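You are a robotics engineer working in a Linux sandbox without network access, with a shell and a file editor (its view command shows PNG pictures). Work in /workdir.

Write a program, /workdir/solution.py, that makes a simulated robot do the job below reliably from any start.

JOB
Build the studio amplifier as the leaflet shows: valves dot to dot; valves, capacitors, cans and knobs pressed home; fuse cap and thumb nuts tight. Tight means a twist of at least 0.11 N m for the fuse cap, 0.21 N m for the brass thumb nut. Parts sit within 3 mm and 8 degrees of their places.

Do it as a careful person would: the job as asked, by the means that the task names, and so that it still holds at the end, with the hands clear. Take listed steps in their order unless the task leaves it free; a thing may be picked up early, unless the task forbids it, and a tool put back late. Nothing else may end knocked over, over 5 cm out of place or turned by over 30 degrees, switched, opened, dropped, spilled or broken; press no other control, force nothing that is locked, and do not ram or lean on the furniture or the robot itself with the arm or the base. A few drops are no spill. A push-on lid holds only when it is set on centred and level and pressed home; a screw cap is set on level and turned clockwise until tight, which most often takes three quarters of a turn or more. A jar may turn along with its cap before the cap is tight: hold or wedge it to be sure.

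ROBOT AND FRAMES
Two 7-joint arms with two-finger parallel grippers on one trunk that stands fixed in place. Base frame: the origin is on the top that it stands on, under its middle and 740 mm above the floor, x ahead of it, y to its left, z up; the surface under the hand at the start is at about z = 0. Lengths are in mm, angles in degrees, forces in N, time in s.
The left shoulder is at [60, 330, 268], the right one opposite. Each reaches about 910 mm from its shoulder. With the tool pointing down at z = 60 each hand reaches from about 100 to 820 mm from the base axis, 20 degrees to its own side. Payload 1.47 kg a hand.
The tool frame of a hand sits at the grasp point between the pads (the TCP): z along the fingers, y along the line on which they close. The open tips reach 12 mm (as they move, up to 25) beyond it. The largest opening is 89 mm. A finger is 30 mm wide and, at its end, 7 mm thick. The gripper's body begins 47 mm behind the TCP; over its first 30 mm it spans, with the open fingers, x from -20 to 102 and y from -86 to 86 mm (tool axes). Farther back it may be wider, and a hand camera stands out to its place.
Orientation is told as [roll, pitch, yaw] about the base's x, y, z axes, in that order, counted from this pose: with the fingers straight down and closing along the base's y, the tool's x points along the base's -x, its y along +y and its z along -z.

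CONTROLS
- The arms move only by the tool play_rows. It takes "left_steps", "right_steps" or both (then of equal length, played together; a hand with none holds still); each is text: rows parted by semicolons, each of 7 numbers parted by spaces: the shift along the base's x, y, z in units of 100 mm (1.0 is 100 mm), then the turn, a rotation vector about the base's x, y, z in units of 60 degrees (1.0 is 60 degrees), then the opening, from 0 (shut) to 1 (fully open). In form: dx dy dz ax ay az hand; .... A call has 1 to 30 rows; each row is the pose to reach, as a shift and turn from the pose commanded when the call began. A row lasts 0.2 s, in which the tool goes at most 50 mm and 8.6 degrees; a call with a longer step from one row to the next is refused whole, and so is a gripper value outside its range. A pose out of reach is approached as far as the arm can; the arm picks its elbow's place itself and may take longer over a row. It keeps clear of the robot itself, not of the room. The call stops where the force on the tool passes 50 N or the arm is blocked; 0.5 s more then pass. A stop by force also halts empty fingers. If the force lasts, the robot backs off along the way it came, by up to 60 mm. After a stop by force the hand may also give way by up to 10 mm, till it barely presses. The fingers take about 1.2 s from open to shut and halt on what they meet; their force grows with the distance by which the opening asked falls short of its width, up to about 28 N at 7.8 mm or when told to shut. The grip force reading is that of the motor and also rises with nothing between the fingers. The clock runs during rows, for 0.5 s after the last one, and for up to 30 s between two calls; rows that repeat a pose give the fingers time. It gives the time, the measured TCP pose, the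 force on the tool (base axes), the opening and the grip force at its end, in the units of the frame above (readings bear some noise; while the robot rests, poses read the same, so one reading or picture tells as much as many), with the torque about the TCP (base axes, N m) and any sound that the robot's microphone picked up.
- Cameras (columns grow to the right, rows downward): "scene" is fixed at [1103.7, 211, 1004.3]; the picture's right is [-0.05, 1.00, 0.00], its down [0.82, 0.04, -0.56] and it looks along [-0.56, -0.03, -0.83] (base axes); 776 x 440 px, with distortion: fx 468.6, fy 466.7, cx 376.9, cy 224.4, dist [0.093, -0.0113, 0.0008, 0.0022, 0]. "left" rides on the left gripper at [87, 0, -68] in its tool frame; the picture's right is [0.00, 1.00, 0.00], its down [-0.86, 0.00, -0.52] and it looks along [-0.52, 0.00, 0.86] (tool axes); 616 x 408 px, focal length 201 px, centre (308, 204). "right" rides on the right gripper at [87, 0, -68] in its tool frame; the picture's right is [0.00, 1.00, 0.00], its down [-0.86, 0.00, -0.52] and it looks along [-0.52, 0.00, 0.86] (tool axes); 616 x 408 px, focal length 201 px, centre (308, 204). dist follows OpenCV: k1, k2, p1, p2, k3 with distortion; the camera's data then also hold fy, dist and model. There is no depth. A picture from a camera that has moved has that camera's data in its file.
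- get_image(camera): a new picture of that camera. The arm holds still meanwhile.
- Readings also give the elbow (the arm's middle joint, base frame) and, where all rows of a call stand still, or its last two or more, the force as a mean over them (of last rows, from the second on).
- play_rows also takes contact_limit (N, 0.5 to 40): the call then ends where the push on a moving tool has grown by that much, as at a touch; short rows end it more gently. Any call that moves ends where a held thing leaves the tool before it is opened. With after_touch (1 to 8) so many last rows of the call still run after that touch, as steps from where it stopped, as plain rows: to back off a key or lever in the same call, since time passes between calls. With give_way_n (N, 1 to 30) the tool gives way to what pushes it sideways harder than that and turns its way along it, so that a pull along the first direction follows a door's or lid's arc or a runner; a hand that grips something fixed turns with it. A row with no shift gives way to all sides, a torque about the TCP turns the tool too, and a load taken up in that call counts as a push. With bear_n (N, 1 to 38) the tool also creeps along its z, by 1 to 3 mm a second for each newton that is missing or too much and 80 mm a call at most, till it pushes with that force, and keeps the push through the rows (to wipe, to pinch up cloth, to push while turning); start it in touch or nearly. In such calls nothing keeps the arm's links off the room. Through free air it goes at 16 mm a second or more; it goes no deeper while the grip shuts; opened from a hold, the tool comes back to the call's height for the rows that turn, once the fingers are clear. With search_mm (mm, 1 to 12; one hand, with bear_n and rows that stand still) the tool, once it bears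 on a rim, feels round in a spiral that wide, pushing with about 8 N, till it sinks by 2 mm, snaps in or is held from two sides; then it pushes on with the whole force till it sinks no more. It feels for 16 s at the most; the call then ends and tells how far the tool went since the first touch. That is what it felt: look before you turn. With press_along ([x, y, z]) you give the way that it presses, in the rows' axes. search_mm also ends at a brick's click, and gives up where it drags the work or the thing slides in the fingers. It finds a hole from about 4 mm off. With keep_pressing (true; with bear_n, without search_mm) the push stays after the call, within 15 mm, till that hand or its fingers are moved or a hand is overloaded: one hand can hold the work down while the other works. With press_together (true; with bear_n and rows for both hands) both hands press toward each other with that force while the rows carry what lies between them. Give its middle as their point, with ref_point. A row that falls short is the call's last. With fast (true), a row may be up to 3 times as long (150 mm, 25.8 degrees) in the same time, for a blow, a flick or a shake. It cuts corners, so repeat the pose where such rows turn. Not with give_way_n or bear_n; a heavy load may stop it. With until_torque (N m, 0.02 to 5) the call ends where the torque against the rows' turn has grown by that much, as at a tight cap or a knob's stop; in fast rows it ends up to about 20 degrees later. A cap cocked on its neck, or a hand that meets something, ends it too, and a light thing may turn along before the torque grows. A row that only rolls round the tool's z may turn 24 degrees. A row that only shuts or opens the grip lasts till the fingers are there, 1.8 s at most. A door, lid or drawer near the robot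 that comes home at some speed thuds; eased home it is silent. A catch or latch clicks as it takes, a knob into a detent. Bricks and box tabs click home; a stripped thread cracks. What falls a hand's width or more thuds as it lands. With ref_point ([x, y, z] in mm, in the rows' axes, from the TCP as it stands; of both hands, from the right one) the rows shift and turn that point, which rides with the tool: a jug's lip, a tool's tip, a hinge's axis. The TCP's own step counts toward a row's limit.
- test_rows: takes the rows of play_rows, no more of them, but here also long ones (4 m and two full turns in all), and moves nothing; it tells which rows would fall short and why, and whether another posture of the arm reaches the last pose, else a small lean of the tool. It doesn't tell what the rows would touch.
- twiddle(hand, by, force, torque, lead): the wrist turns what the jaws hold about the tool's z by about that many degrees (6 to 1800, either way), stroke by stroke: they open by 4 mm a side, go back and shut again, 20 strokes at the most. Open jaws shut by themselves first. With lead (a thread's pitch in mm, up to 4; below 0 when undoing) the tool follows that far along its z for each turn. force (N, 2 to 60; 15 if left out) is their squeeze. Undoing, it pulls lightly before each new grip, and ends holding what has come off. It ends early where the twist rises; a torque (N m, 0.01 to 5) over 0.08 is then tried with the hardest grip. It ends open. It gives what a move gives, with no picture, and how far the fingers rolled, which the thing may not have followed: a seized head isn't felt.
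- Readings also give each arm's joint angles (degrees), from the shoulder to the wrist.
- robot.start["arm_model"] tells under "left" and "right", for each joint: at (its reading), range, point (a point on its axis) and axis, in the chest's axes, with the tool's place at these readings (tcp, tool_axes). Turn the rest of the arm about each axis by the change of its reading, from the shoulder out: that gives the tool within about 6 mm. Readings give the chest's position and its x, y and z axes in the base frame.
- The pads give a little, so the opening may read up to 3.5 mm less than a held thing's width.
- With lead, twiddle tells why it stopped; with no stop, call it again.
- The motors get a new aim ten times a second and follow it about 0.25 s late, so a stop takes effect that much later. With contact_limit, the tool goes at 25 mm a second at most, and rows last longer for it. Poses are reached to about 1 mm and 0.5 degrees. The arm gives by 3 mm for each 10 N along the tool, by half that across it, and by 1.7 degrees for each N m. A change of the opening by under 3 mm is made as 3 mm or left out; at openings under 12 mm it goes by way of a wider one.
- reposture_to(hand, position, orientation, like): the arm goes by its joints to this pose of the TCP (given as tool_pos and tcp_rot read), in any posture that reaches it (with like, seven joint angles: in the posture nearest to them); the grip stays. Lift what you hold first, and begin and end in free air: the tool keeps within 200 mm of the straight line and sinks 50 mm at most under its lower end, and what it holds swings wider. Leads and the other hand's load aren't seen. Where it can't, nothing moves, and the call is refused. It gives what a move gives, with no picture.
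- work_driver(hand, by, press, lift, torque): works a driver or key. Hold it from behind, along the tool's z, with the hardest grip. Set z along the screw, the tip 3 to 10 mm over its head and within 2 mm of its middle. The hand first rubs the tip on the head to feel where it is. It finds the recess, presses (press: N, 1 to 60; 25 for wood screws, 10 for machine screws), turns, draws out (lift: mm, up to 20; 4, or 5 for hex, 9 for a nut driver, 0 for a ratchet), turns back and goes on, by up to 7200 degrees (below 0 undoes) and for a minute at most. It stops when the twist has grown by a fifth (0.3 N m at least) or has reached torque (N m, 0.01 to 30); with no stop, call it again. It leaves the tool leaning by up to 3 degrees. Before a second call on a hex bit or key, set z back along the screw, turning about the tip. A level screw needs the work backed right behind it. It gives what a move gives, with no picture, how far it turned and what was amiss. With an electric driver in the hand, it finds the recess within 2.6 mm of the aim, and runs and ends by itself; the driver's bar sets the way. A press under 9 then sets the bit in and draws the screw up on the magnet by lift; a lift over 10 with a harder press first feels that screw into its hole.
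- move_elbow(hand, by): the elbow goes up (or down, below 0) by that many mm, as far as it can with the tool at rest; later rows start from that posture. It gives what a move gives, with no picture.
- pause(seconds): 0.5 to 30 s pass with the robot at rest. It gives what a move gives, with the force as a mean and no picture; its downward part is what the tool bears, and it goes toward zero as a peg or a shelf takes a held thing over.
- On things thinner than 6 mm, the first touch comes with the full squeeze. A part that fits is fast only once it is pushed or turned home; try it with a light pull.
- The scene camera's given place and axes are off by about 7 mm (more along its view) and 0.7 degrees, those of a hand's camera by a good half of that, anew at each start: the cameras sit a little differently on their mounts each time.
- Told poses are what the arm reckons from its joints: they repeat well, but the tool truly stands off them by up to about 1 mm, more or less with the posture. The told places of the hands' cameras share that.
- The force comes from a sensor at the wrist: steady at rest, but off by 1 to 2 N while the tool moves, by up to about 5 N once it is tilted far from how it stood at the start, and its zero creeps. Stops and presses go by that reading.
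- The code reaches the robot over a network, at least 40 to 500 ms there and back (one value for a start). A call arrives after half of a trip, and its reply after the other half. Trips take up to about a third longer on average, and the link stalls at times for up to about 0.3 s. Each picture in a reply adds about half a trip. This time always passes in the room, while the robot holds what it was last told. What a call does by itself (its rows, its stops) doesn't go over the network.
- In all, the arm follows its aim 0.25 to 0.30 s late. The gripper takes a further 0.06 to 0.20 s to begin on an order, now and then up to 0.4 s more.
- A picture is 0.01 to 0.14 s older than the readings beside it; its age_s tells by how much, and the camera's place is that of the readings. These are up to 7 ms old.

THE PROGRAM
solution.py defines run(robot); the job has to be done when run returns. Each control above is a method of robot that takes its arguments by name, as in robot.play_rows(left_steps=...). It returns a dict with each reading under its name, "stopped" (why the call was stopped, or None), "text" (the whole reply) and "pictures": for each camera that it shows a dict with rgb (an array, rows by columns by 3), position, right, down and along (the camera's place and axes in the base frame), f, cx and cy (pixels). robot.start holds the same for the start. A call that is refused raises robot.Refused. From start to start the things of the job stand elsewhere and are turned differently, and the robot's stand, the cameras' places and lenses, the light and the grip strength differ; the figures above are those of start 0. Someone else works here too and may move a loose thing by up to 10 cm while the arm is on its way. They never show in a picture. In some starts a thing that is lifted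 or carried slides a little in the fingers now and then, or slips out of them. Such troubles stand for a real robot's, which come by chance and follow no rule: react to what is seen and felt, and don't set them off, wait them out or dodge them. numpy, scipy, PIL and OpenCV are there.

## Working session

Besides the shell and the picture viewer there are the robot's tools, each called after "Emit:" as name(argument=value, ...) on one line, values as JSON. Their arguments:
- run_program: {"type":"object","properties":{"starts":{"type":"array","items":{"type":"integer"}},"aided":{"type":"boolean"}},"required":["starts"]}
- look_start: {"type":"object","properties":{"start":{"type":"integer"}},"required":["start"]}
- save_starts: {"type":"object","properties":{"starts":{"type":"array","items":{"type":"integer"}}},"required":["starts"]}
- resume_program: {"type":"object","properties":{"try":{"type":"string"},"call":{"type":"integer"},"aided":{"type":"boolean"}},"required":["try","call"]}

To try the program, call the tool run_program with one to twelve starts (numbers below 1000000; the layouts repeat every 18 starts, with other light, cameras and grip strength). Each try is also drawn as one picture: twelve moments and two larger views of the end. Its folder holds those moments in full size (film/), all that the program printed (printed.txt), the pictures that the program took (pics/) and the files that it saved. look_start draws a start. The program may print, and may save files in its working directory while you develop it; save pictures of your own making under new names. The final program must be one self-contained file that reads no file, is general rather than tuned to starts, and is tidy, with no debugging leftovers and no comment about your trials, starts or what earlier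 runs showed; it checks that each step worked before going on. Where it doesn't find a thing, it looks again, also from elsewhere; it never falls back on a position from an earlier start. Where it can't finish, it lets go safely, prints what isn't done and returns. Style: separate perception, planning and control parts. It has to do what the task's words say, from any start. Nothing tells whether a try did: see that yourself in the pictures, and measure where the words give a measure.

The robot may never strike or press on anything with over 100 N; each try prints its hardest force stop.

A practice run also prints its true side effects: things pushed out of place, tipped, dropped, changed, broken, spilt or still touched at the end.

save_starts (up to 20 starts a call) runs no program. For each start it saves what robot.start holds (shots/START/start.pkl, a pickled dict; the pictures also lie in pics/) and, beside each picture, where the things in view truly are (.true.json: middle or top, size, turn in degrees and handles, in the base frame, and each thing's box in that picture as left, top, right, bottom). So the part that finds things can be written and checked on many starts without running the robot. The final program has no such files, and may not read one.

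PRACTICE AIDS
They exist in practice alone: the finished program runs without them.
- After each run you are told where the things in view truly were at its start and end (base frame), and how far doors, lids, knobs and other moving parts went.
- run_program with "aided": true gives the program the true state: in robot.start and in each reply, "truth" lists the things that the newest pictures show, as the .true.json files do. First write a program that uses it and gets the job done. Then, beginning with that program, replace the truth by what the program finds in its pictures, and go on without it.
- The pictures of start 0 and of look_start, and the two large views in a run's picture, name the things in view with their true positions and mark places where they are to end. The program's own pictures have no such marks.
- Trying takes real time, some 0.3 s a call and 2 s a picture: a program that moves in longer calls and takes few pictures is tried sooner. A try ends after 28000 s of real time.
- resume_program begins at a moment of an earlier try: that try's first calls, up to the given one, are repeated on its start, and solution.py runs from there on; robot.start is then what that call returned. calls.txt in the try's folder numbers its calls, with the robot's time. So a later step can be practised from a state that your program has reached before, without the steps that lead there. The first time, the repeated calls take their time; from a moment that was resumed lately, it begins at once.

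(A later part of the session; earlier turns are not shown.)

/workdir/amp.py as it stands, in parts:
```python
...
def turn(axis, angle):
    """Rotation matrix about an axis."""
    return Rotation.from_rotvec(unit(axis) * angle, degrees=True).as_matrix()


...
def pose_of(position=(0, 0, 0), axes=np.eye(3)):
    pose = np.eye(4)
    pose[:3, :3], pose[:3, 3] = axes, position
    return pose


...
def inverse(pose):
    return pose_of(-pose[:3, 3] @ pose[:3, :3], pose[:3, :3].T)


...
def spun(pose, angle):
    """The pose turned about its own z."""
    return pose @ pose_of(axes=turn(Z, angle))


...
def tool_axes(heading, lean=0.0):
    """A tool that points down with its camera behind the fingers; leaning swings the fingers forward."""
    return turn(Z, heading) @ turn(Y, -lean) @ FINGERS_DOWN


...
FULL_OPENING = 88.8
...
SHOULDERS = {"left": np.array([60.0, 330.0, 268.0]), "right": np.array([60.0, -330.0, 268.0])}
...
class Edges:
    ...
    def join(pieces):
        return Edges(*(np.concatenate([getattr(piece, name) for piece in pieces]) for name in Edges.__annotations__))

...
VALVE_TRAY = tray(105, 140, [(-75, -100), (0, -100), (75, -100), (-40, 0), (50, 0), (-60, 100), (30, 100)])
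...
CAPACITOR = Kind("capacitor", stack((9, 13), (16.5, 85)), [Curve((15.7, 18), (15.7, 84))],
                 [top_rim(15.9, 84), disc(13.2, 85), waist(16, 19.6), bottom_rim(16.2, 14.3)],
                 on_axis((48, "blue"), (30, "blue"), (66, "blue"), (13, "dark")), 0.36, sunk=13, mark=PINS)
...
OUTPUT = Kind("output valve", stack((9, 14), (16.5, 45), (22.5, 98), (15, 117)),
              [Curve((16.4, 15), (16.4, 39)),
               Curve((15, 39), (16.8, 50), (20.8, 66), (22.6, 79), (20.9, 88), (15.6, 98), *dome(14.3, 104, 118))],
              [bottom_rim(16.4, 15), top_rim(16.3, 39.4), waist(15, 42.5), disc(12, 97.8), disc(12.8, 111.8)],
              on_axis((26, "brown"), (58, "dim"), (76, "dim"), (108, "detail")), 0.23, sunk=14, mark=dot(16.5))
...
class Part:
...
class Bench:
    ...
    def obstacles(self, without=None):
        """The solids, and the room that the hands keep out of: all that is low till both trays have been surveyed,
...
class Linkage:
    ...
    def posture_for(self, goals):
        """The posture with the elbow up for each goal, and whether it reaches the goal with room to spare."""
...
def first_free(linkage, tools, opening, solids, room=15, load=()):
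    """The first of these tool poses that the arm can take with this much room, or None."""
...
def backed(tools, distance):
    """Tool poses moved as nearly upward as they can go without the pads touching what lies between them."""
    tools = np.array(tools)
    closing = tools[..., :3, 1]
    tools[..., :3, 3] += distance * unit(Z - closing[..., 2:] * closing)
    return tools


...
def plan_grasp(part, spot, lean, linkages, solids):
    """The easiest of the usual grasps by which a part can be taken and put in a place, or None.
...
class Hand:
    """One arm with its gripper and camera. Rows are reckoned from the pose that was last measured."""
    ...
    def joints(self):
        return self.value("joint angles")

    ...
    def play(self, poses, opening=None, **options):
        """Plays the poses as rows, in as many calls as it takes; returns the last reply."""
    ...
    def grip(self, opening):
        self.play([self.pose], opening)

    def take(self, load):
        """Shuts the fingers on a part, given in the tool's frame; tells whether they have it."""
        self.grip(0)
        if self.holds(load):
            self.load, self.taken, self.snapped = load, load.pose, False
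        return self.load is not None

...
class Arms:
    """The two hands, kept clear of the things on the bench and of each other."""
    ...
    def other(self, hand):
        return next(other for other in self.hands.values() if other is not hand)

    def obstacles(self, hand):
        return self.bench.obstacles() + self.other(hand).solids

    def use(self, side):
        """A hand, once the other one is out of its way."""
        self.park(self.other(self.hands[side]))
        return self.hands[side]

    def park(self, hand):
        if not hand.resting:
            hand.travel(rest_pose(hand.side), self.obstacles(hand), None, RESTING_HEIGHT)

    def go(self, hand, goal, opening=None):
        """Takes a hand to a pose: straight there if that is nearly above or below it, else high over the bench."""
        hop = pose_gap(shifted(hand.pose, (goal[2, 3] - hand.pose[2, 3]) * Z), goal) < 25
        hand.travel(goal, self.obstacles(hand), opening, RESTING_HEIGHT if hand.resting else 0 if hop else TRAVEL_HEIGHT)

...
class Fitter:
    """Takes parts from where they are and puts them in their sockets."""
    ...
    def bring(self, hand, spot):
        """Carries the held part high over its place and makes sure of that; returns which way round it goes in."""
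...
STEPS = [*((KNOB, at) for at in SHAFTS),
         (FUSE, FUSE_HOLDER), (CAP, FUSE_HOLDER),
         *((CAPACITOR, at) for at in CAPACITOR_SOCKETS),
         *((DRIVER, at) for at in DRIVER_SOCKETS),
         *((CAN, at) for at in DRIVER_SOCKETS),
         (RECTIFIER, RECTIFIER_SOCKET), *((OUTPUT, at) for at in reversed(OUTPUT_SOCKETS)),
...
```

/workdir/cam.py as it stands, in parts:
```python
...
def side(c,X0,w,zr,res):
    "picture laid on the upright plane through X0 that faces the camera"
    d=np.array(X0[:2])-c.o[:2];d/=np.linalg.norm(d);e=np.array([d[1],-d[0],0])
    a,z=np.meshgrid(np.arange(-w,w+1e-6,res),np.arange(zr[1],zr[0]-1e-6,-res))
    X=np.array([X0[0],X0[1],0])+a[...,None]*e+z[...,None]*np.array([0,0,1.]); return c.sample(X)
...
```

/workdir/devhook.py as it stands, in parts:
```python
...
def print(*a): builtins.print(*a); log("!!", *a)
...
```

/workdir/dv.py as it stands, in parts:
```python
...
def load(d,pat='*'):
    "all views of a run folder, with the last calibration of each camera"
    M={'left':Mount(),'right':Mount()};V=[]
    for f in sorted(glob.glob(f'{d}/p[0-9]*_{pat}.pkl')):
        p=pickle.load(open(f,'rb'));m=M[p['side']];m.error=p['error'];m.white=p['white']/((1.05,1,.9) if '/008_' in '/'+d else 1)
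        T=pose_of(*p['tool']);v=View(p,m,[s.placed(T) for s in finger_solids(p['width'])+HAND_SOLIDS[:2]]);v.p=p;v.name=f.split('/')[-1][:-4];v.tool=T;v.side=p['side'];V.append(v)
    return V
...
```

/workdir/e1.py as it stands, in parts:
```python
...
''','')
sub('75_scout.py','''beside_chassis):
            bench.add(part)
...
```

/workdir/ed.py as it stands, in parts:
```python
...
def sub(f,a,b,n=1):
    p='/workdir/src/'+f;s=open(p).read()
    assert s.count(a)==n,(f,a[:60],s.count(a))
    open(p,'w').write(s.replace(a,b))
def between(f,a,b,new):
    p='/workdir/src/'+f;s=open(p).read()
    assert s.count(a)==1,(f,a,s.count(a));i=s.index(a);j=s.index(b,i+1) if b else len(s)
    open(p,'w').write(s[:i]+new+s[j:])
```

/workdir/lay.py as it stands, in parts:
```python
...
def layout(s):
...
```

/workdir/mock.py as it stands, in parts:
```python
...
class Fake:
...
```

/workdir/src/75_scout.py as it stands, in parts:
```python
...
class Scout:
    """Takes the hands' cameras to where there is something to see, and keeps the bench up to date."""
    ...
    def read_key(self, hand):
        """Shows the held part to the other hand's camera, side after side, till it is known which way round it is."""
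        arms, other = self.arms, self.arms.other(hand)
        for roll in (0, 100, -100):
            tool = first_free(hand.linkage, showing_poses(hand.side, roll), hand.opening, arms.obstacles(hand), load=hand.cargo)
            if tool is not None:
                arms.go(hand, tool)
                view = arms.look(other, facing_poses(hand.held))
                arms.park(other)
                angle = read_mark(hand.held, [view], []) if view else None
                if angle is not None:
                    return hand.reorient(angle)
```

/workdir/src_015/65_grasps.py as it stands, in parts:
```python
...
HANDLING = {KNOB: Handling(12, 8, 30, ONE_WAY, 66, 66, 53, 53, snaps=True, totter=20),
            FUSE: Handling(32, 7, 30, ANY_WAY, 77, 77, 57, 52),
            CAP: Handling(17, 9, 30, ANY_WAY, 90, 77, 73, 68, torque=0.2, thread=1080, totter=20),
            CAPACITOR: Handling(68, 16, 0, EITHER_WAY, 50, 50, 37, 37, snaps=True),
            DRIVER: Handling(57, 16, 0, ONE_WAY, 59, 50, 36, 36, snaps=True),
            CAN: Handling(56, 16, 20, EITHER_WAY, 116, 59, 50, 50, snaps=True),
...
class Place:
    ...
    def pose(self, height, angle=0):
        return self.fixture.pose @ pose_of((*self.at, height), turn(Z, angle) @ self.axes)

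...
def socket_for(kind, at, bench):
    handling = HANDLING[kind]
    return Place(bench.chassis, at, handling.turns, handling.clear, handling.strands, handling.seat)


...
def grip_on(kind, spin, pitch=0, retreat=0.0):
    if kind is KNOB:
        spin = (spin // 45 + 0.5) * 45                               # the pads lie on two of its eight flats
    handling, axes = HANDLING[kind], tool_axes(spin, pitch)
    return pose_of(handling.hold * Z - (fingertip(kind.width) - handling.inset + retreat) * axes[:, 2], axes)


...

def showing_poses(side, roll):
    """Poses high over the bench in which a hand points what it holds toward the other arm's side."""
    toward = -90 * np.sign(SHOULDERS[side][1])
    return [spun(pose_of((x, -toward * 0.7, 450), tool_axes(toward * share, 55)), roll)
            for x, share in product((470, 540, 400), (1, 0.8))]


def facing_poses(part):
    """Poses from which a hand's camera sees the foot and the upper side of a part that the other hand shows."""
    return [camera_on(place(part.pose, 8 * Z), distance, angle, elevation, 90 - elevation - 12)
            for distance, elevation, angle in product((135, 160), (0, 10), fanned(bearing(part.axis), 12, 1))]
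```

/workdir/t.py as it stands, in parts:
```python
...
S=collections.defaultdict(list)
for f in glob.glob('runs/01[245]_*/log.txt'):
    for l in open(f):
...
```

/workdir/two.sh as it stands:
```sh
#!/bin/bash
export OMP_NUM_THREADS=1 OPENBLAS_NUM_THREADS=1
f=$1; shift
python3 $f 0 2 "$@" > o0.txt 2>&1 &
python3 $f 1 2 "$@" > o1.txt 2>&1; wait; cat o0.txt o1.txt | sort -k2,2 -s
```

```bash
cd /workdir; for s in 102 108 109 113; do echo == $s; grep -B6 "slipped" runs/015_start$s/log.txt | cut -c1-210; done; echo; grep -c PINS runs/01[245]_*/log.txt | tr '\n' ' ' | sed 's/runs\///g;s/\/log.txt//g'
```

```text
== 102
CONFIRM capacitor True 0.67 at[ 277.1 -188.9    7.    42.6    0. ] mark -
  #353 t658 r play1  p[ 277.3 -188.7  154.1] h-127.5 l0.2 F[-0.6  0.   0.1] T[0.0, -0.09, 0.0] w46.8
  #354 t661 r play15 conta=6 p[ 277.4 -189.    82.8] h-127.5 l0.2 F[-0.5 -0.6  0. ] T[0.1, -0.08, 0.01] w46.8
  #355 t663 r play1  p[ 277.4 -188.9   82.9] h-127.1 l0.1 F[-0.4 -0.7 -0.1] T[0.08, -0.07, 0.0] w31.6
  #356 t664 r play6  p[ 277.6 -188.9  146.8] h-127.1 l0.3 F[-0.6 -0.4  0. ] T[0.06, -0.08, -0.01] w0.0 foot70.4 ['stopped in row 5: the held thing left the tool']
  #357 t665 r play1  p[ 277.6 -189.1  146.4] h-127.1 l0.2 F[-0.2 -0.6 -0.1] T[0.09, -0.04, 0.0] w0.0 foot69.9
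!! Setback: the capacitor slipped out of the fingers.
== 108
CONFIRM capacitor True 0.59 at[ 155.2 -144.2    7.    41.9    0. ] mark -
  #243 t479 l play1  p[ 155.1 -144.   153.5] h-148.1 l0.1 F[0.  0.4 0.2] T[-0.08, -0.03, -0.02] w46.3
  #244 t482 l play15 conta=6 p[ 155.3 -143.8   83.4] h-148.2 l0.1 F[0.1 0.5 0.4] T[-0.1, -0.01, -0.01] w46.3
  #245 t484 l play1  p[ 155.2 -144.    83.7] h-148.2 l0.1 F[0.  0.3 0.9] T[-0.08, -0.01, -0.01] w31.7
  #246 t486 l play6  p[ 155.1 -144.1  154.8] h-148.2 l0.1 F[0.3 0.6 0.1] T[-0.11, 0.01, -0.02] w0.0 foot78.3 ['stopped in row 6: the held thing left the tool']
  #247 t487 l play1  p[ 155.1 -144.2  154.7] h-148.1 l0.1 F[0.1 0.3 0.2] T[-0.06, -0.02, -0.02] w0.0 foot78.2
!! Setback: the capacitor slipped out of the fingers.
== 109
CONFIRM capacitor True 0.69 at[ 327.  -136.6    7.   164.4    0. ] mark -
  #290 t569 r play1  p[ 327.2 -136.3  153.4] h-55.4 l0.1 F[-0.6  0.   1. ] T[0.01, -0.08, 0.0] w47.2
  #291 t572 r play14 conta=6 p[ 327.4 -136.4   84. ] h-55.9 l0.0 F[-0.5  0.2  1. ] T[-0.02, -0.08, -0.01] w47.2
  #292 t574 r play1  p[ 327.2 -136.5   83.8] h-55.9 l0.0 F[-0.7  0.   1.2] T[0.0, -0.08, -0.01] w32.0
  #293 t575 r play6  p[ 327.5 -136.5  144.5] h-55.9 l0.2 F[-0.5 -0.1  0.9] T[0.03, -0.06, -0.01] w0.0 foot68.0 ['stopped in row 5: the held thing left the tool']
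  #294 t576 r play1  p[ 327.5 -136.5  144.5] h-55.9 l0.1 F[-0.5 -0.2  0.6] T[0.04, -0.08, 0.0] w0.0 foot68.0
!! Setback: the capacitor slipped out of the fingers.
== 113
CONFIRM capacitor True 0.69 at[465.3  -6.   18.1  91.4  91. ] mark -
  #363 t706 r play1  p[459.3 -91.2 100.4] h-94.4 l40.8 F[ 0.  -0.3 -0.3] T[0.06, -0.01, 0.03] w45.6
  #364 t709 r play15 conta=6 p[458.2 -91.2  30.7] h-94.3 l41.3 F[ 0.4 -0.1  0.1] T[0.01, 0.03, 0.05] w45.6
  #365 t711 r play1  p[458.2 -91.2  30.9] h-94.3 l41.4 F[0.6 0.1 0.6] T[0.03, 0.0, 0.02] w31.6
  #366 t712 r play6  p[458.4 -91.4  94.3] h-94.3 l41.3 F[ 0.4 -0.2 -0.4] T[0.06, 0.05, 0.05] w0.0 foot91.5 ['stopped in row 5: the held thing left the tool']
  #367 t713 r play1  p[458.4 -91.4  94.2] h-94.3 l41.3 F[ 0.1 -0.3 -0.5] T[0.06, 0.02, 0.03] w0.0 foot91.4
!! Setback: the capacitor slipped out of the fingers.
--
  #432 t843 r play1  p[457.5 -92.4 101. ] h-95.2 l40.1 F[0.5 0.1 0. ] T[-0.03, 0.07, 0.08] w46.0
  #433 t846 r play15 conta=6 p[458.  -92.4  30.5] h-95.2 l40.1 F[ 0.8 -0.3 -0.2] T[0.06, 0.1, 0.1] w46.0
  #434 t847 r play1  p[456.5 -92.5  30.4] h-95.2 l40.2 F[ 0.5  0.  -0.2] T[0.02, 0.05, 0.08] w46.0
  #435 t849 r play1  p[456.7 -92.5  30.5] h-95.2 l40.2 F[ 0.5 -0.2  0. ] T[0.05, 0.07, 0.08] w31.6
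  #436 t851 r play6  p[457.1 -92.2 114.8] h-94.9 l40.6 F[0.3 0.1 0.1] T[-0.02, 0.04, 0.05] w0.0 foot111.0 ['stopped in row 6: the held thing left the tool']
  #437 t852 r play1  p[457.3 -92.2 114.9] h-94.9 l40.6 F[ 0.4 -0.1 -0.1] T[0.02, 0.04, 0.06] w0.0 foot111.1
!! Setback: the capacitor slipped out of the fingers.

012_start66:0 012_start67:1 012_start68:1 012_start69:0 012_start70:0 012_start71:1 012_start72:0 012_start73:1 012_start74:0 012_start75:1 012_start76:1 012_start77:1 014_start100:0 014_start101:1 014_start90:0 014_start91:0 014_start92:0 014_start93:0 014_start94:0 014_start95:0 014_start96:5 014_start97:0 014_start98:0 014_start99:0 015_start102:1 015_start103:1 015_start104:0 015_start105:0 015_start106:0 015_start107:1 015_start108:1 015_start109:1 015_start110:0 015_start111:1 015_start112:2 015_start113:1 
```

```bash
cd /workdir; for r in 009 010 012 014; do echo == $r; grep -H "slipped" runs/${r}_*/log.txt | sed 's/runs\///;s/\/log.txt//;s/!! Setback: the//;s/slipped.*//' | tr '\n' ';'; echo; done; cat lay.py
```

```text
== 009
009_start40: fuse cap ;009_start50: output valve ;009_start52: thumb nut ;009_start52: thumb nut ;
== 010
010_start56: valve guard ;010_start63: knob ;010_start63: thumb nut ;010_start63: fuse cap ;010_start63: shield can ;010_start63: fuse ;010_start63: knob ;010_start64: thumb nut ;010_start64: knob ;010_start64: driver valve ;010_start64: fuse cap ;010_start65: valve guard ;010_start65: fuse ;010_start65: fuse ;010_start65: knob ;
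== 012
012_start67: capacitor ;012_start67: shield can ;012_start73: thumb nut ;012_start74: capacitor ;012_start74: capacitor ;012_start77: capacitor ;
== 014
014_start100: knob ;014_start100: shield can ;014_start100: shield can ;014_start100: valve guard ;014_start100: thumb nut ;014_start100: thumb nut ;014_start101: fuse ;014_start101: fuse cap ;014_start101: capacitor ;014_start101: driver valve ;014_start90: knob ;014_start91: fuse ;014_start91: fuse cap ;014_start92: knob ;014_start92: capacitor ;014_start92: rectifier valve ;014_start92: thumb nut ;014_start93: fuse ;014_start93: capacitor ;014_start93: shield can ;014_start93: thumb nut ;014_start94: knob ;014_start94: fuse cap ;014_start94: driver valve ;014_start94: output valve ;014_start95: fuse ;014_start95: shield can ;014_start95: output valve ;014_start95: thumb nut ;014_start96: knob ;014_start96: knob ;014_start96: capacitor ;014_start97: fuse ;014_start97: fuse ;014_start97: driver valve ;014_start97: driver valve ;014_start98: knob ;014_start98: fuse cap ;014_start98: shield can ;014_start98: output valve ;014_start99: fuse ;014_start99: driver valve ;014_start99: thumb nut ;
from dv import *
def layout(s):
    "bench of a layout from the truth files"
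    T={}
    for c in ['scene','left','right']:
        for t in json.load(open(f'shots/{s}/pics/000_{c}.true.json'))['things']: T[(t['name'],tuple(t['centre']))]=t
    tr=list(T.values());b=Bench();st=pickle.load(open(f'shots/{s}/start.pkl','rb'))
    ch=[t for t in tr if 'chassis' in t['name']][0];b.chassis=CHASSIS.at(upright_pose(ch))
    cap=[t for t in tr if t['name']=='fuse cap'][0];R=turn(Z,cap['yaw']);ST=pose_of(np.array(cap['centre'])*(1,1,0)-R@(90,-110,0),R)
    holed=[t for t in tr if t['name'] in('output valve','can capacitor') and t['tilt']<3 and 3<t['foot_top_z'][0]<10]
    cp=min([t for t in holed if 'capac' in t['name']],key=lambda t:t['centre'][0]);R=turn(Z,cp['yaw'])
    b.trays={VALVE_TRAY:VALVE_TRAY.at(pose_of(np.array(cp['centre'])*(1,1,0)-R@(-40,0,0),R)),SMALL_TRAY:SMALL_TRAY.at(ST)}
    for t in with_nuts(tr):
        K=KINDS.get(t['name'])
        if not K: continue
        if t['tilt']<3: b.loose.append(Part(K,upright_pose(t)))
        else:
            v=[View(st['pictures'][c],Mount()) for c in('scene','right')];ways=[]
            for yaw in range(0,360,8) if t['tilt']<80 else (t['yaw']-90,t['yaw']+90):
                R=turn(Z,yaw)@turn(Y,t['tilt']);ways.append(Part(K,pose_of(np.array(t['centre'])-R@(0,0,K.height/2),R)))
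            known={(4,RECTIFIER):140,(12,RECTIFIER):140,(9,CAPACITOR):25,(13,CAPACITOR):-143,(16,DRIVER):40}.get((s,K))
            b.add(max(ways,key=lambda p:p.axis@spokes(known) if known else fit_part(p,v,b.solids(),2.5).score*(not p.overlaps(b.solids()))))
    L={s:Linkage(st['arm_model'][s],np.array(st['chest position'])) for s in('left','right')}
    return b,L,st
STEPS_=[(KNOB,a) for a in SHAFTS]+[(FUSE,FUSE_HOLDER),(CAP,FUSE_HOLDER)]+[(CAPACITOR,a) for a in CAPACITOR_SOCKETS]+[(DRIVER,a) for a in DRIVER_SOCKETS]+[(CAN,a) for a in DRIVER_SOCKETS]+[(RECTIFIER,RECTIFIER_SOCKET),(OUTPUT,OUTPUT_SOCKETS[1]),(OUTPUT,OUTPUT_SOCKETS[0]),(GUARD,(0,0))]+[(NUT,a) for a in POSTS]
if __name__=='__main__':
  for s in map(int,sys.argv[1:]):
    b,L,st=layout(s);o=[];t0=time.time()
    for K,at in STEPS_:
        c=[p for p in b.loose if p.kind is K]
        if not c: o.append(K.name[:3]+'?');continue
        p=max(c,key=lambda p:p.upright);H=HANDLING[K];sides=['right','left'] if K in STOCK[VALVE_TRAY] else ['left','right'];LL={k:L[k] for k in sides}
        for tries in range(3):
            t1=time.time();sock=socket_for(K,at,b);sol=b.obstacles(p)
            g=plan_move(p,sock,b,LL)
            if not g: o.append(f'{K.name[:3]} FAIL{p.middle.round()}{p.axis}');break
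            pitch=angle_between(g.grip[:3,2],-Z);odd=g.side!=sides[0] or pitch>21 or g.cost>8 or g.place is not sock or time.time()-t1>3
            if odd:o.append(f"{K.name[:3]}{'' if g.place is sock else '>'+str(g.place.at)} {g.side[0]} s{heading_of(g.grip):.0f} p{pitch:.0f} c{g.cost:.0f} o{g.opening-K.width:.0f} b{bearing(p.axis):.0f}"+(f" {time.time()-t1:.0f}s" if time.time()-t1>3 else ''))
            if g.place is sock: break
            p.pose=g.place.pose(g.place.seat)
        b.loose.remove(p);b.fitted.append(Part(K,pose_of((*at,{GUARD:150,NUT:171,CAP:68,FUSE:52}.get(K,H.seat)))))
        if K in(CAP,NUT) and s in(0,16): o.append(str(np.array(plan_strokes(L['left'],(sock.pose(H.seat-5)@grip_on(K,0,0))[:3,3],K.width+9,[q for q in b.obstacles() if norm(q.pose[:3,3]-b.assembly[-1].solids[0].pose[:3,3])>1]))))
    print(s,f'{time.time()-t0:.0f}s',' | '.join(o),flush=True)
```

```bash
cd /workdir; cp -r src src_015b; cat > e.py <<'EOF'
from ed import *
between('65_grasps.py','def showing_poses(side, roll):','def facing_poses(part):','''def showing_poses(side, roll, chassis):
    """Poses over the chassis, the lowest first, in which a hand points what it holds toward the other arm's side."""
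    toward = -90 * np.sign(SHOULDERS[side][1])
    return [spun(pose_of(chassis[:3, 3] + (ahead, -0.5 * toward, height), tool_axes(share * toward, 55)), roll)
            for height, ahead, share in product((300, 370, 450), (0, 50), (1, 0.8))]


''')
sub('75_scout.py','''        for roll in (0, 100, -100):
            tool = first_free(hand.linkage, showing_poses(hand.side, roll), hand.opening, arms.obstacles(hand), load=hand.cargo)
''','''
        def can_be_faced(tool):
            poses = facing_poses(replace(hand.load, pose=tool @ hand.load.pose))
            return first_free(other.linkage, poses, FULL_OPENING, self.bench.obstacles()) is not None

        for roll in (0, 100, -100):
            tools = list(filter(can_be_faced, showing_poses(hand.side, roll, self.bench.chassis.pose)))
            tool = first_free(hand.linkage, tools, hand.opening, arms.obstacles(hand), load=hand.cargo)
''')
EOF
cat ed.py; python3 e.py; grep -n -A8 "def showing_poses" src/65_grasps.py;  grep -n -A5 "def facing_poses" src/65_grasps.py; ./mk.sh
cat > mock4.py <<'EOF'
"showing poses in the kinematic stand-in"
import sys
A=sys.argv[1:];sys.argv=sys.argv[:1]
from mock import *
def test4(s):
    b,L,st=layout(s);out=[]
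    for K,n in((CAPACITOR,5),(OUTPUT,13)):
      for side in('right','left'):
        R=Fake(st,L);arms=Arms(R,b);sc=Scout(arms,b);F=Fitter(arms,sc,b)
        b.fitted=[Part(k,pose_of((*at,HANDLING[k].home))) for k,at in STEPS[:n]]
        h=arms.use(side);src=b.trays[VALVE_TRAY].pose[:3,3]+(50,50,0)
        for spin in(0,120,240):
            T=pose_of(src*(1,1,0)+200*Z,tool_axes(spin,0))
            if h.linkage.posture_for([T])[1][0] and spin>=(s%3)*60: break
        try: arms.go(h,T)
        except Setback: pass
        R.width=K.width;h.grip(0);h.take(Part(K,inverse(grip_on(K,0))))
        seen=[];zs=[];r0=R.repo;play=R.play_rows
        def rec(**k):
            r=play(**k);zs.append(h.pose[2,3]);return r
        R.play_rows=rec
        def view(hh,p=None): seen.append(f"z{h.pose[2,3]:.0f}x{h.pose[0,3]-b.chassis.pose[0,3]:.0f} q{hh.joints[3]:.0f},{hh.joints[5]:.0f}");return type("V",(),dict(blind=[]))()
        Hand.view=view;amp.read_mark=lambda *a:0 if K is CAPACITOR else None
        sc.line_up=lambda *a,**k:True
        try: sc.read_key(h);F.bring(h,socket_for(K,STEPS[n][1],b));e=''
        except Setback as x: e=str(x)
        out.append(f"{K.name[:3]} {side[0]} {seen} top{max(zs):.0f} R{R.repo-r0} {e}")
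    print(s,*out,sep=' | ',flush=True)
for s in range(int(A[0]),18,int(A[1])): test4(s)
EOF
time ./two.sh mock4.py
```

```text
import sys
def sub(f,a,b,n=1):
    p='/workdir/src/'+f;s=open(p).read()
    assert s.count(a)==n,(f,a[:60],s.count(a))
    open(p,'w').write(s.replace(a,b))
def between(f,a,b,new):
    p='/workdir/src/'+f;s=open(p).read()
    assert s.count(a)==1,(f,a,s.count(a));i=s.index(a);j=s.index(b,i+1) if b else len(s)
    open(p,'w').write(s[:i]+new+s[j:])
401:def showing_poses(side, roll, chassis):
402-    """Poses over the chassis, the lowest first, in which a hand points what it holds toward the other arm's side."""
403-    toward = -90 * np.sign(SHOULDERS[side][1])
404-    return [spun(pose_of(chassis[:3, 3] + (ahead, -0.5 * toward, height), tool_axes(share * toward, 55)), roll)
405-            for height, ahead, share in product((300, 370, 450), (0, 50), (1, 0.8))]
406-
407-
408-def facing_poses(part):
409-    """Poses from which a hand's camera sees the foot and the upper side of a part that the other hand shows."""
408:def facing_poses(part):
409-    """Poses from which a hand's camera sees the foot and the upper side of a part that the other hand shows."""
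410-    return [camera_on(place(part.pose, 8 * Z), distance, angle, elevation, 90 - elevation - 12)
411-            for distance, elevation, angle in product((135, 160), (0, 10), fanned(bearing(part.axis), 12, 1))]
412-
0 | cap r ['z300x0 q140,98'] top400 R1  | cap l ['z300x-0 q135,54'] top300 R1  | out r ['z300x0 q140,99', 'z370x0 q113,114', 'z300x0 q140,99'] top400 R1 there is no room to put the output valve in as it is held | out l ['z300x-0 q136,55', 'z300x-0 q136,55'] top300 R3 there is no clear way for the hand
2 | cap r ['z300x0 q142,85'] top400 R3  | cap l ['z300x0 q135,54'] top300 R1  | out r ['z300x0 q141,86', 'z370x0 q113,114', 'z300x0 q140,99'] top400 R3 there is no room to put the output valve in as it is held | out l ['z300x0 q136,55', 'z300x-0 q136,55', 'z300x-0 q136,55'] top300 R3 there is no room to put the output valve in as it is held
4 | cap r ['z300x0 q140,98'] top400 R1  | cap l ['z300x-0 q135,54'] top300 R1  | out r ['z300x0 q140,99', 'z370x0 q113,114', 'z300x0 q140,99'] top400 R1 there is no room to put the output valve in as it is held | out l ['z300x-0 q136,55', 'z300x0 q136,55'] top300 R3 there is no clear way for the hand
6 | cap r ['z300x-0 q140,98'] top300 R0  | cap l ['z300x0 q135,54'] top300 R1  | out r ['z300x-0 q140,99', 'z370x-0 q113,114', 'z300x0 q140,99'] top400 R1 there is no room to put the output valve in as it is held | out l ['z300x0 q136,55', 'z300x0 q136,55'] top300 R3 there is no clear way for the hand
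8 | cap r ['z300x0 q140,98'] top400 R1  | cap l ['z300x0 q135,54'] top300 R1  | out r ['z300x0 q140,99', 'z370x0 q113,114', 'z300x0 q140,99'] top400 R1 there is no room to put the output valve in as it is held | out l ['z300x0 q136,55', 'z300x0 q136,55'] top300 R3 there is no clear way for the hand
10 | cap r ['z300x0 q141,89'] top400 R1  | cap l ['z300x0 q135,54'] top300 R1  | out r ['z300x0 q141,90', 'z370x0 q113,115', 'z300x0 q141,90'] top400 R1 there is no room to put the output valve in as it is held | out l ['z300x0 q136,55', 'z300x-0 q136,55', 'z300x-0 q136,55'] top300 R3 there is no room to put the output valve in as it is held
12 | cap r ['z300x0 q141,89'] top400 R1  | cap l ['z300x-0 q135,54'] top300 R1  | out r ['z300x0 q141,90', 'z370x0 q113,115', 'z300x0 q141,90'] top400 R1 there is no room to put the output valve in as it is held | out l ['z300x-0 q136,55', 'z300x-0 q136,55'] top300 R3 there is no clear way for the hand
14 | cap r ['z300x0 q140,98'] top400 R1  | cap l ['z300x0 q135,54'] top300 R1  | out r ['z300x0 q140,99', 'z370x0 q113,114', 'z300x0 q140,99'] top400 R1 there is no room to put the output valve in as it is held | out l ['z300x0 q136,55', 'z300x0 q136,55'] top300 R3 there is no clear way for the hand
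16 | cap r ['z300x0 q134,98'] top400 R1  | cap l ['z300x0 q130,59'] top300 R1  | out r ['z300x0 q134,98', 'z370x0 q106,113', 'z300x0 q134,98'] top400 R2 there is no room to put the output valve in as it is held | out l ['z300x0 q130,59', 'z300x0 q130,59'] top300 R3 there is no clear way for the hand
1 | cap r ['z300x0 q139,96'] top400 R1  | cap l ['z300x-0 q134,58'] top300 R1  | out r ['z300x0 q139,96', 'z370x0 q111,112', 'z300x0 q139,97'] top400 R1 there is no room to put the output valve in as it is held | out l ['z300x-0 q135,58', 'z300x-0 q135,58'] top300 R3 there is no clear way for the hand
3 | cap r ['z300x-0 q141,93'] top400 R1  | cap l ['z300x-0 q135,54'] top300 R1  | out r ['z300x-0 q141,94', 'z370x-0 q113,115', 'z300x0 q141,94'] top400 R1 there is no room to put the output valve in as it is held | out l ['z300x-0 q136,55', 'z300x-0 q136,55', 'z300x-0 q136,55'] top300 R3 there is no room to put the output valve in as it is held
5 | cap r ['z300x0 q140,105'] top400 R1  | cap l ['z300x0 q135,54'] top400 R2  | out r ['z300x0 q140,105', 'z370x0 q113,114', 'z300x0 q140,99'] top400 R2 there is no room to put the output valve in as it is held | out l ['z300x0 q136,55', 'z300x0 q136,55'] top400 R4 there is no clear way for the hand
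7 | cap r ['z300x0 q140,98'] top400 R1  | cap l ['z300x0 q135,57'] top400 R1  | out r ['z300x0 q140,99', 'z370x0 q113,114', 'z300x0 q140,99'] top400 R1 there is no room to put the output valve in as it is held | out l ['z300x0 q136,57', 'z300x0 q136,55'] top400 R3 there is no clear way for the hand
9 | cap r ['z300x-0 q140,98'] top400 R1  | cap l ['z300x-0 q135,54'] top300 R1  | out r ['z300x-0 q140,98', 'z370x0 q113,114', 'z300x0 q140,99'] top400 R1 there is no room to put the output valve in as it is held | out l ['z300x-0 q136,55', 'z300x-0 q136,55'] top300 R3 there is no clear way for the hand
11 | cap r ['z300x0 q142,85'] top400 R3  | cap l ['z300x-0 q135,59'] top300 R0  | out r ['z300x0 q141,86', 'z370x0 q113,114', 'z300x0 q140,99'] top400 R3 there is no room to put the output valve in as it is held | out l ['z300x-0 q136,59', 'z300x0 q136,59'] top300 R1 there is no clear way for the hand
13 | cap r ['z300x0 q140,98'] top400 R1  | cap l ['z300x-0 q135,54'] top300 R1  | out r ['z300x0 q140,99', 'z370x0 q113,114', 'z300x0 q140,99'] top400 R1 there is no room to put the output valve in as it is held | out l ['z300x-0 q136,55', 'z300x-0 q136,55'] top300 R3 there is no clear way for the hand
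15 | cap r ['z300x-0 q141,93'] top400 R1  | cap l ['z300x0 q135,54'] top300 R1  | out r ['z300x-0 q141,94', 'z370x0 q113,115', 'z300x0 q141,94'] top400 R1 there is no room to put the output valve in as it is held | out l ['z300x0 q136,55', 'z300x0 q136,55', 'z300x0 q136,55'] top300 R3 there is no room to put the output valve in as it is held
17 | cap r ['z300x0 q140,103'] top400 R1  | cap l ['z300x0 q135,54'] top400 R2  | out r ['z300x0 q140,103', 'z370x0 q113,114', 'z300x0 q140,104'] top400 R1 there is no room to put the output valve in as it is held | out l ['z300x0 q136,55', 'z300x0 q136,55'] top400 R4 there is no clear way for the hand
real	0m24.542s
user	0m48.168s
sys	0m0.128s
```

```bash
cd /workdir; cat > mock4.py <<'EOF'
"showing poses in the kinematic stand-in"
import sys
A=sys.argv[1:];sys.argv=sys.argv[:1]
from mock import *
if A[2:]:
    amp.showing_poses=eval(A[2])
def test4(s):
    b,L,st=layout(s);out=[]
    for K,n,side in((CAPACITOR,5,'right'),(CAPACITOR,6,'left'),(OUTPUT,13,'right')):
        R=Fake(st,L);arms=Arms(R,b);sc=Scout(arms,b);F=Fitter(arms,sc,b)
        b.fitted=[Part(k,pose_of((*at,HANDLING[k].home))) for k,at in STEPS[:n]]
        h=arms.use(side);so=socket_for(K,STEPS[n][1],b);tr=b.trays[VALVE_TRAY]
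        q=Part(K,tr.pose@pose_of((*tr.holes[[1,2,4,6][s%4] if side=='right' else 6],7),turn(Z,s*47)));b.loose=[]
        g=plan_grasp(q,so,0,{side:L[side]},b.obstacles())
        if not g: out.append('nograsp');continue
        arms.park(h);arms.go(h,backed(q.pose@g.grip,85))
        R.width=K.width;h.grip(0);h.take(Part(K,inverse(g.grip)))
        seen=[];zs=[];play=R.play_rows;rp=R.reposture_to
        def rec(**k):
            r=play(**k);zs.append(h.pose[2,3]);return r
        def rep(**k): seen.append('R' if k['hand']==side else 'r');return rp(**k)
        R.play_rows=rec;R.reposture_to=rep
        def view(hh,p=None): seen.append(f"z{h.pose[2,3]:.0f}x{h.pose[0,3]-b.chassis.pose[0,3]:.0f}q{h.joints[2]:.0f}/{hh.joints[3]:.0f}");return type("V",(),dict(blind=[]))()
        Hand.view=view;amp.read_mark=lambda *a:0 if K is CAPACITOR else None
        sc.line_up=lambda *a,**k:True
        try: sc.read_key(h);F.bring(h,so);e=''
        except Setback as x: e=str(x)[:20]
        out.append(f"{K.name[:3]} {side[0]} {' '.join(seen)} top{max(zs):.0f} {e}")
    print(s,*out,sep=' | ',flush=True)
for s in range(int(A[0]),18,int(A[1])): test4(s)
EOF
./two.sh mock4.py; echo OLD;  ./two.sh mock4.py "lambda side,roll,c:(lambda toward:[spun(pose_of((x, -toward * 0.7, 450), tool_axes(toward * share, 55)), roll) for x, share in product((470, 540, 400), (1, 0.8))])(-90*np.sign(SHOULDERS[side][1]))"
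```

```text
0 | cap r z300x-0q-13/140 top300  | cap l R r z300x0q-31/135 top400  | out r z300x-0q-26/140 z370x-0q-3/113 z300x-0q20/140 top370 
2 | cap r r z300x-0q-47/142 r R top400  | cap l r z300x-0q-36/135 R top400  | out r r z300x-0q-8/141 r z370x-0q14/113 z300x-0q41/140 R top400 
4 | cap r z300x-0q-6/140 top300  | cap l R r z300x0q-31/135 top400  | out r z300x-0q23/140 R z370x0q-9/113 z300x0q15/140 top400 
6 | cap r z300x-0q6/140 top300  | cap l r z300x-0q-16/135 top300  | out r z300x-0q13/140 z370x-0q42/113 R z300x0q-8/140 top400 
8 | cap r z300x-0q8/140 top300  | cap l R r z300x0q-31/135 top400  | out r z300x-0q9/140 z370x-0q38/113 R z300x0q-8/140 top400 
10 | cap r z300x-0q-41/141 R top400  | cap l r z300x-0q-21/135 top300  | out r z300x-0q-7/141 z370x-0q17/113 z300x-0q44/141 R top400 
12 | cap r z300x-0q-29/141 top300  | cap l r z300x0q-11/135 top300  | out r z300x0q22/141 R z370x0q-9/113 z300x0q15/141 top400 
14 | cap r z300x0q-39/140 R top400  | cap l R r z300x0q-31/135 top400  | out r z300x0q19/140 R z370x0q-9/113 z300x0q15/140 top400 
16 | cap r z300x0q28/134 R top400  | cap l R r z300x0q-27/130 top400  | out r z300x-0q10/134 z370x-0q46/106 R z300x0q-3/134 top400 
1 | cap r z300x-0q-1/139 top300  | cap l R r z300x0q-29/134 top400  | out r z300x-0q-6/139 z370x-0q16/111 z300x-0q42/139 R top400 
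3 | cap r z300x-0q-42/141 R top400  | cap l r z300x-0q-16/135 top300  | out r z300x-0q-14/141 z370x-0q8/113 z300x-0q33/141 R top400 
5 | cap r z300x-0q-23/140 top300  | cap l R r z300x0q-31/135 top400  | out r z300x-0q15/140 z370x-0q45/113 r R z300x0q-8/140 top400 
7 | cap r z300x0q10/140 top300  | cap l R z300x0q-31/135 top400  | out r z300x0q7/140 z370x0q35/113 R z300x0q-8/140 top400 
9 | cap r z300x-0q-14/140 top300  | cap l R r z300x0q-31/135 top400  | out r z300x-0q-2/140 z370x-0q22/113 z300x-0q53/140 R top400 
11 | cap r r z300x0q9/142 r top300  | cap l z300x-0q-47/135 R top400  | out r r z300x0q19/141 r R z370x0q-9/113 z300x0q15/140 top400 
13 | cap r z300x-0q10/140 top300  | cap l R r z300x0q-31/135 top400  | out r z300x0q18/140 z370x0q43/113 R z300x0q-8/140 top400 
15 | cap r z300x-0q4/141 top300  | cap l r z300x0q2/135 top300  | out r z300x-0q-23/141 z370x-0q-1/113 z300x-0q23/141 top370 
17 | cap r z300x-0q-14/140 top300  | cap l R r z300x0q-31/135 top400  | out r z300x-0q0/140 z370x-0q25/113 z300x-0q59/140 R top400 
OLD
0 | cap r z450x70q-23/117 top450  | cap l R r z450x70q-11/118 top450  | out r z450x70q-33/118 z450x70q-17/94 z450x70q-0/118 top450 
2 | cap r r z450x70q-49/118 R top450  | cap l r z450x70q-28/118 top450  | out r r z450x70q-21/118 r z450x70q-6/93 z450x70q11/118 R top450 
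4 | cap r z450x70q-17/117 top450  | cap l R r z450x70q-11/118 top450  | out r z450x70q5/118 z450x70q22/94 z450x70q49/118 R top450 
6 | cap r z450x70q-11/117 top450  | cap l r z450x70q-20/118 top450  | out r z450x70q-5/118 z450x70q10/94 z450x70q31/118 R top450 
8 | cap r z450x70q-6/117 top450  | cap l R r z450x70q-11/118 top450  | out r z450x70q-5/118 z450x70q10/94 z450x70q31/118 top450 
10 | cap r z450x70q-45/118 R top450  | cap l r z450x70q-9/118 top450  | out r z450x70q-19/118 z450x70q-5/93 z450x70q13/118 R top450 
12 | cap r z450x70q-35/118 R top450  | cap l r z450x70q-7/118 top450  | out r z450x70q4/118 z450x70q21/93 z450x70q48/118 R top450 
14 | cap r z450x70q-44/117 R top450  | cap l R r z450x70q-11/118 top450  | out r z450x70q1/118 z450x70q17/94 z450x70q41/118 R top450 
16 | cap r z450x37q10/117 top450  | cap l R r z450x37q-11/118 top450  | out r z450x37q-3/118 z450x37q12/94 z450x37q33/118 R top450 
1 | cap r z450x56q-12/117 top450  | cap l R r z450x56q-11/118 top450  | out r z450x56q-16/118 z450x56q-2/94 z450x56q16/118 R top450 
3 | cap r z450x70q-48/118 R top450  | cap l r z450x70q-2/118 top450  | out r z450x70q-27/118 z450x70q-11/94 z450x70q6/118 top450 
5 | cap r z450x70q-32/117 r top450  | cap l R r z450x70q-11/118 top450  | out r z450x70q-3/118 r z450x70q13/94 z450x70q34/118 R top450 
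7 | cap r z450x70q-7/117 top450  | cap l R z450x70q-11/118 top450  | out r z450x70q-12/118 z450x70q3/94 z450x70q22/118 R top450 
9 | cap r z450x70q-25/117 top450  | cap l R r z450x70q-11/118 top450  | out r z450x70q-15/118 z450x70q-0/94 z450x70q18/118 R top450 
11 | cap r r z450x70q-7/118 top450  | cap l z450x70q-35/118 R top450  | out r r z450x70q2/118 r z450x70q18/94 z450x70q43/118 R top450 
13 | cap r z450x70q-6/117 top450  | cap l R r z450x70q-11/118 top450  | out r z450x70q0/118 z450x70q16/94 z450x70q40/118 R top450 
15 | cap r z450x70q-12/118 top450  | cap l r z450x70q6/118 top450  | out r z450x70q-34/118 z450x70q-18/94 z450x70q-1/118 top450 
17 | cap r z450x70q-25/117 top450  | cap l R r z450x70q-11/118 top450  | out r z450x70q-13/118 z450x70q2/94 r z450x70q20/118 R top450 
```

```bash
cd /workdir; for f in $(grep -l "missed\|met something" runs/015_*/log.txt); do echo == $f; grep -v "^  #\|pic p" $f | grep -B5 -A5 "missed\|met something" | cut -c1-190; done
```

```text
== runs/015_start102/log.txt
EXAMINE rectifier valve True 0.39 at[120.9  27.3  16.9 156.3  89.4] [120.9  27.3  16.9 156.3  89.4] mark -
STEP knob (-8, -68) cpu48
EXAMINE knob True 0.55 at[715.7 194.1  20.   44.9   0. ] [715.7 194.1  20.   44.9   0. ] mark 0.5
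GRASP knob left from tilt0 [715.7 194.1  29. ] spin-248 pitch0 cost0.0 open40 socket
CONFIRM knob True 0.53 at[716.4 194.   20.   44.9   0. ] mark 2.8
!! Setback: the hand met something on its way to the knob.
RECOVER
STOCK () []
EXAMINE knob False 0.16 at[716.4 194.   20.   44.9   0. ] [716.4 194.   20.   44.9   0. ] mark -
SEARCH 20 cpu22 [('knob', 0.6, array([ 724.7,  222.9,   20. , -180. ,    0. ]))]
EXAMINE knob True 0.49 at[724.7 223.2  20.   45.1   0. ] [724.7 223.2  20.   45.1   0. ] mark 0.7
== runs/015_start103/log.txt
LOAD capacitor True 0.70 slid0 at[337.9 169.1  59.2  44.8   0.4] mark - in tool [-0.4 -0.4 82.3] [  0.6  -0.1 -57. ]
LINEUP True 0.61 n318 at[400.5 136.5   0.   44.8   0. ]
STEP capacitor (34, 68) cpu61
GRASP capacitor left from tilt90 [ 375.3 -184.5   15.5] spin-180 pitch70 cost32.6 open39 to tilt0 seat7.0 [ 273.7 -186.4]
CONFIRM capacitor True 0.63 at[ 409.  -158.7   15.7  103.    90.4] mark -
!! Setback: the fingers missed the capacitor.
RECOVER
STOCK () []
EXAMINE capacitor False 0.19 at[ 409.  -158.7   15.7  103.    90.4] [ 409.  -158.7   15.7  103.    90.4] mark -
SEARCH 20 cpu31 [('capacitor', 0.6, array([ 489.6, -112.3,   16.5, -157.7,   89.9]))]
EXAMINE capacitor True 0.58 at[ 489.9 -112.4   16.6   69.2   90.2] [ 489.9 -112.4   16.6   69.2   90.2] mark -
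== runs/015_start106/log.txt
POINTER 0.3 at[388.5  86.5  53.  -34.6   0. ]
STEP knob (40, -68) cpu52
EXAMINE knob True 0.63 at[737.3 244.6  20.   31.    0. ] [737.3 244.6  20.   31.    0. ] mark -1.1
GRASP knob left from tilt0 [737.3 244.6  29. ] spin22 pitch0 cost0.5 open40 socket
CONFIRM knob True 0.73 at[737.4 244.2  20.   31.    0. ] mark -4.5
!! Setback: the fingers missed the knob.
RECOVER
STOCK () []
EXAMINE knob False 0.00 at[737.4 244.2  20.   31.    0. ] [737.4 244.2  20.   31.    0. ] mark -
SEARCH 20 cpu23 [('knob', 0.77, array([687.2, 212.8,  20.8,  72.2,   0.6])), ('knob', 0.17, array([398.5,  73.2,  72.3, 135. ,  71.2])), ('knob', 0.1, array([ 393. ,   95.5,   62.9, -136.9, 
EXAMINE knob True 0.57 at[686.9 213.2  20.8  30.2   0. ] [686.9 213.2  20.8  30.2   0. ] mark -1.9
== runs/015_start107/log.txt
EXAMINE capacitor True 0.67 at[ 282.7 -244.3   15.9 -145.9   90.1] [ 282.7 -244.3   15.9 -145.9   90.1] mark -
STEP knob (-8, -68) cpu54
EXAMINE knob True 0.55 at[723.6 257.4  20.   33.8   0. ] [723.6 257.4  20.   33.8   0. ] mark 179.6
GRASP knob left from tilt0 [723.6 257.4  29. ] spin68 pitch0 cost0.1 open40 socket
CONFIRM knob True 0.68 at[724.2 256.8  20.   33.8   0. ] mark -0.4
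!! Setback: the fingers missed the knob.
RECOVER
STOCK () []
EXAMINE knob False 0.00 at[724.2 256.8  20.   33.8   0. ] [724.2 256.8  20.   33.8   0. ] mark -
SEARCH 20 cpu22 [('knob', 0.63, array([686.8, 292.3,  20. ,   0. ,   0. ]))]
EXAMINE knob True 0.56 at[687.  292.8  20.   29.9   0. ] [687.  292.8  20.   29.9   0. ] mark 175.7
== runs/015_start113/log.txt
POINTER -1.4 at[474.8 118.1  53.   45.    0. ]
STEP knob (88, -68) cpu55
EXAMINE knob True 0.70 at[742.  306.9  20.   43.2   0. ] [742.  306.9  20.   43.2   0. ] mark -179.8
GRASP knob left from tilt0 [742.  306.9  29. ] spin-248 pitch0 cost1.4 open40 socket
CONFIRM knob True 0.72 at[742.2 306.9  20.   43.2   0. ] mark 0.8
!! Setback: the fingers missed the knob.
RECOVER
STOCK () []
EXAMINE knob False 0.00 at[742.2 306.9  20.   43.2   0. ] [742.2 306.9  20.   43.2   0. ] mark -
SEARCH 20 cpu26 [('knob', 0.71, array([ 750.9,  359.1,   20. , -180. ,    0. ]))]
EXAMINE knob True 0.73 at[750.4 359.4  20.   41.    0. ] [750.4 359.4  20.   41.    0. ] mark 178.0
```

```bash
cd /workdir; export OMP_NUM_THREADS=1 OPENBLAS_NUM_THREADS=1; (python3 mock.py 0 2 4 6 8 10 12 14 16 > o0.txt 2>&1 &  python3 mock.py 1 3 5 7 9 11 13 15 17 > o1.txt 2>&1; wait); cat o0.txt o1.txt | cut -c1-260; python3 -m pyflakes amp.py 2>&1 | head; sed -n 1,40p amp.py; awk 'length>135' amp.py | wc -l
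```

```text
0 t1099 calls475 pics103 short0 [5, 5] [5, 5] knoR1 [70, 270] capR2 capR2 driR1 shiR1 recR1 outR1 outR1 valR1 [300, 300] [270, 270]
2 t1041 calls462 pics97 short0 [5, 5] [5, 5] knoR1 [10, 270] capR2 capR1 driR1 shiR2 recR1 outR2 valR1 [300, 300] [280, 280]
4 t1218 calls520 pics118 short4 [5, 5] [5, 5] knoR1 knoR1 knoR1 [10, 270] capR2 capR3 driR3 shiR1 shiR1 recR3 outR1 outR1 [300, 300] [270, 270]
6 t1122 calls497 pics103 short2 [5, 5] [5, 5] fusR1 [10, 270] capR1 driR1 driR3 shiR1 recR3 outR1 valR1 [300, 300] [300, 290]
8 t1133 calls492 pics108 short1 [5, 5] [5, 5] knoR1 knoR1 [60, 270] capR1 capR1 driR2 driR1 shiR2 recR1 outR1 [300, 300] [300, 280]
10 t1113 calls490 pics106 short0 [5, 5] [5, 5] knoR1 [10, 270] capR3 capR3 driR1 shiR1 shiR1 recR3 outR1 [290, 290] [290, 280]
12 t1200 calls514 pics114 short0 [5, 5] [5, 5] knoR1 knoR1 [60, 270] capR1 driR3 driR1 shiR2 recR3 outR2 outR1 valR1 [300, 300] [270, 270]
14 t1054 calls478 pics97 short0 [5, 5] [5, 5] knoR1 [10, 270] capR1 capR1 shiR1 shiR1 recR1 outR1 valR1 [290, 290] [270, 280] thuR1
16 t1157 calls507 pics109 short0 [5, 5] [5, 5] knoR2 fusR1 [80, 230] capR2 driR1 shiR1 shiR1 recR2 outR1 outR1 [300, 300] [270, 270] thuR1
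1 t1127 calls489 pics106 short0 [5, 5] [5, 5] knoR1 [60, 270] capR2 shiR1 recR3 outR1 valR2 [300, 300] [270, 270]
3 t1168 calls501 pics112 short0 [5, 5] [5, 5] knoR1 knoR1 knoR1 [10, 270] capR2 capR2 driR1 driR2 shiR2 recR4 outR2 valR1 [300, 300] [280, 290]
5 t1156 calls498 pics112 short0 [5, 5] [5, 5] knoR1 [10, 270] capR1 [capacitor: Setback: there is no clear way for the hand.] capR5 shiR1 recR2 outR1 valR1 [300, 300] [290, 280]
7 t1181 calls517 pics111 short0 [5, 5] [5, 5] knoR1 [10, 270] capR3 driR3 driR2 shiR1 recR2 outR2 [300, 300] [300, 290]
9 t1162 calls513 pics112 short0 [5, 5] [5, 5] knoR1 [60, 270] capR1 driR1 recR2 outR2 [290, 290] [260, 260]
11 t1076 calls474 pics102 short0 [5, 5] [5, 5] knoR1 [10, 270] capR3 driR3 driR1 shiR1 recR1 valR1 [300, 300] [270, 270]
13 t1245 calls536 pics117 short0 [5, 5] [5, 5] knoR1 knoR1 knoR1 [10, 270] capR2 capR3 driR2 shiR2 recR1 outR1 [290, 290] [270, 270]
15 t1099 calls481 pics102 short0 [5, 5] [5, 5] [10, 270] capR1 capR1 driR3 driR2 shiR1 recR3 outR2 [300, 300] [280, 290]
17 t1143 calls490 pics106 short0 [5, 5] [5, 5] knoR1 [60, 270] capR3 capR3 driR2 driR2 shiR1 recR2 outR2 [300, 300] [290, 280]
python3.13: No module named pyflakes
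"""Builds the studio amplifier of the leaflet with two arms.

The file has five parts: geometry, the kit's dimensions, perception, planning and control, followed by the job itself.
Lengths are in mm and angles in degrees; a pose is a 4 x 4 matrix in the base frame unless something else is said.
"""
from contextlib import suppress
from copy import copy
from dataclasses import dataclass, field, replace
from functools import cached_property, lru_cache
from itertools import product

import cv2
import numpy as np
from scipy import ndimage
from scipy.spatial import ConvexHull
from scipy.spatial.transform import Rotation

# ======================================================================================================================
# Geometry
# ======================================================================================================================

X, Y, Z = np.eye(3)
FINGERS_DOWN = np.diag([-1.0, 1.0, -1.0])


def norm(v):
    return np.linalg.norm(v, axis=-1)


def unit(v):
    v = np.asarray(v, float)
    return v / np.maximum(norm(v), 1e-9)[..., None]


def wrap(angle):
    return (angle + 180) % 360 - 180


def ramp(value, none, full):
    return np.clip((value - none) / (full - none), 0, 1)
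3
```

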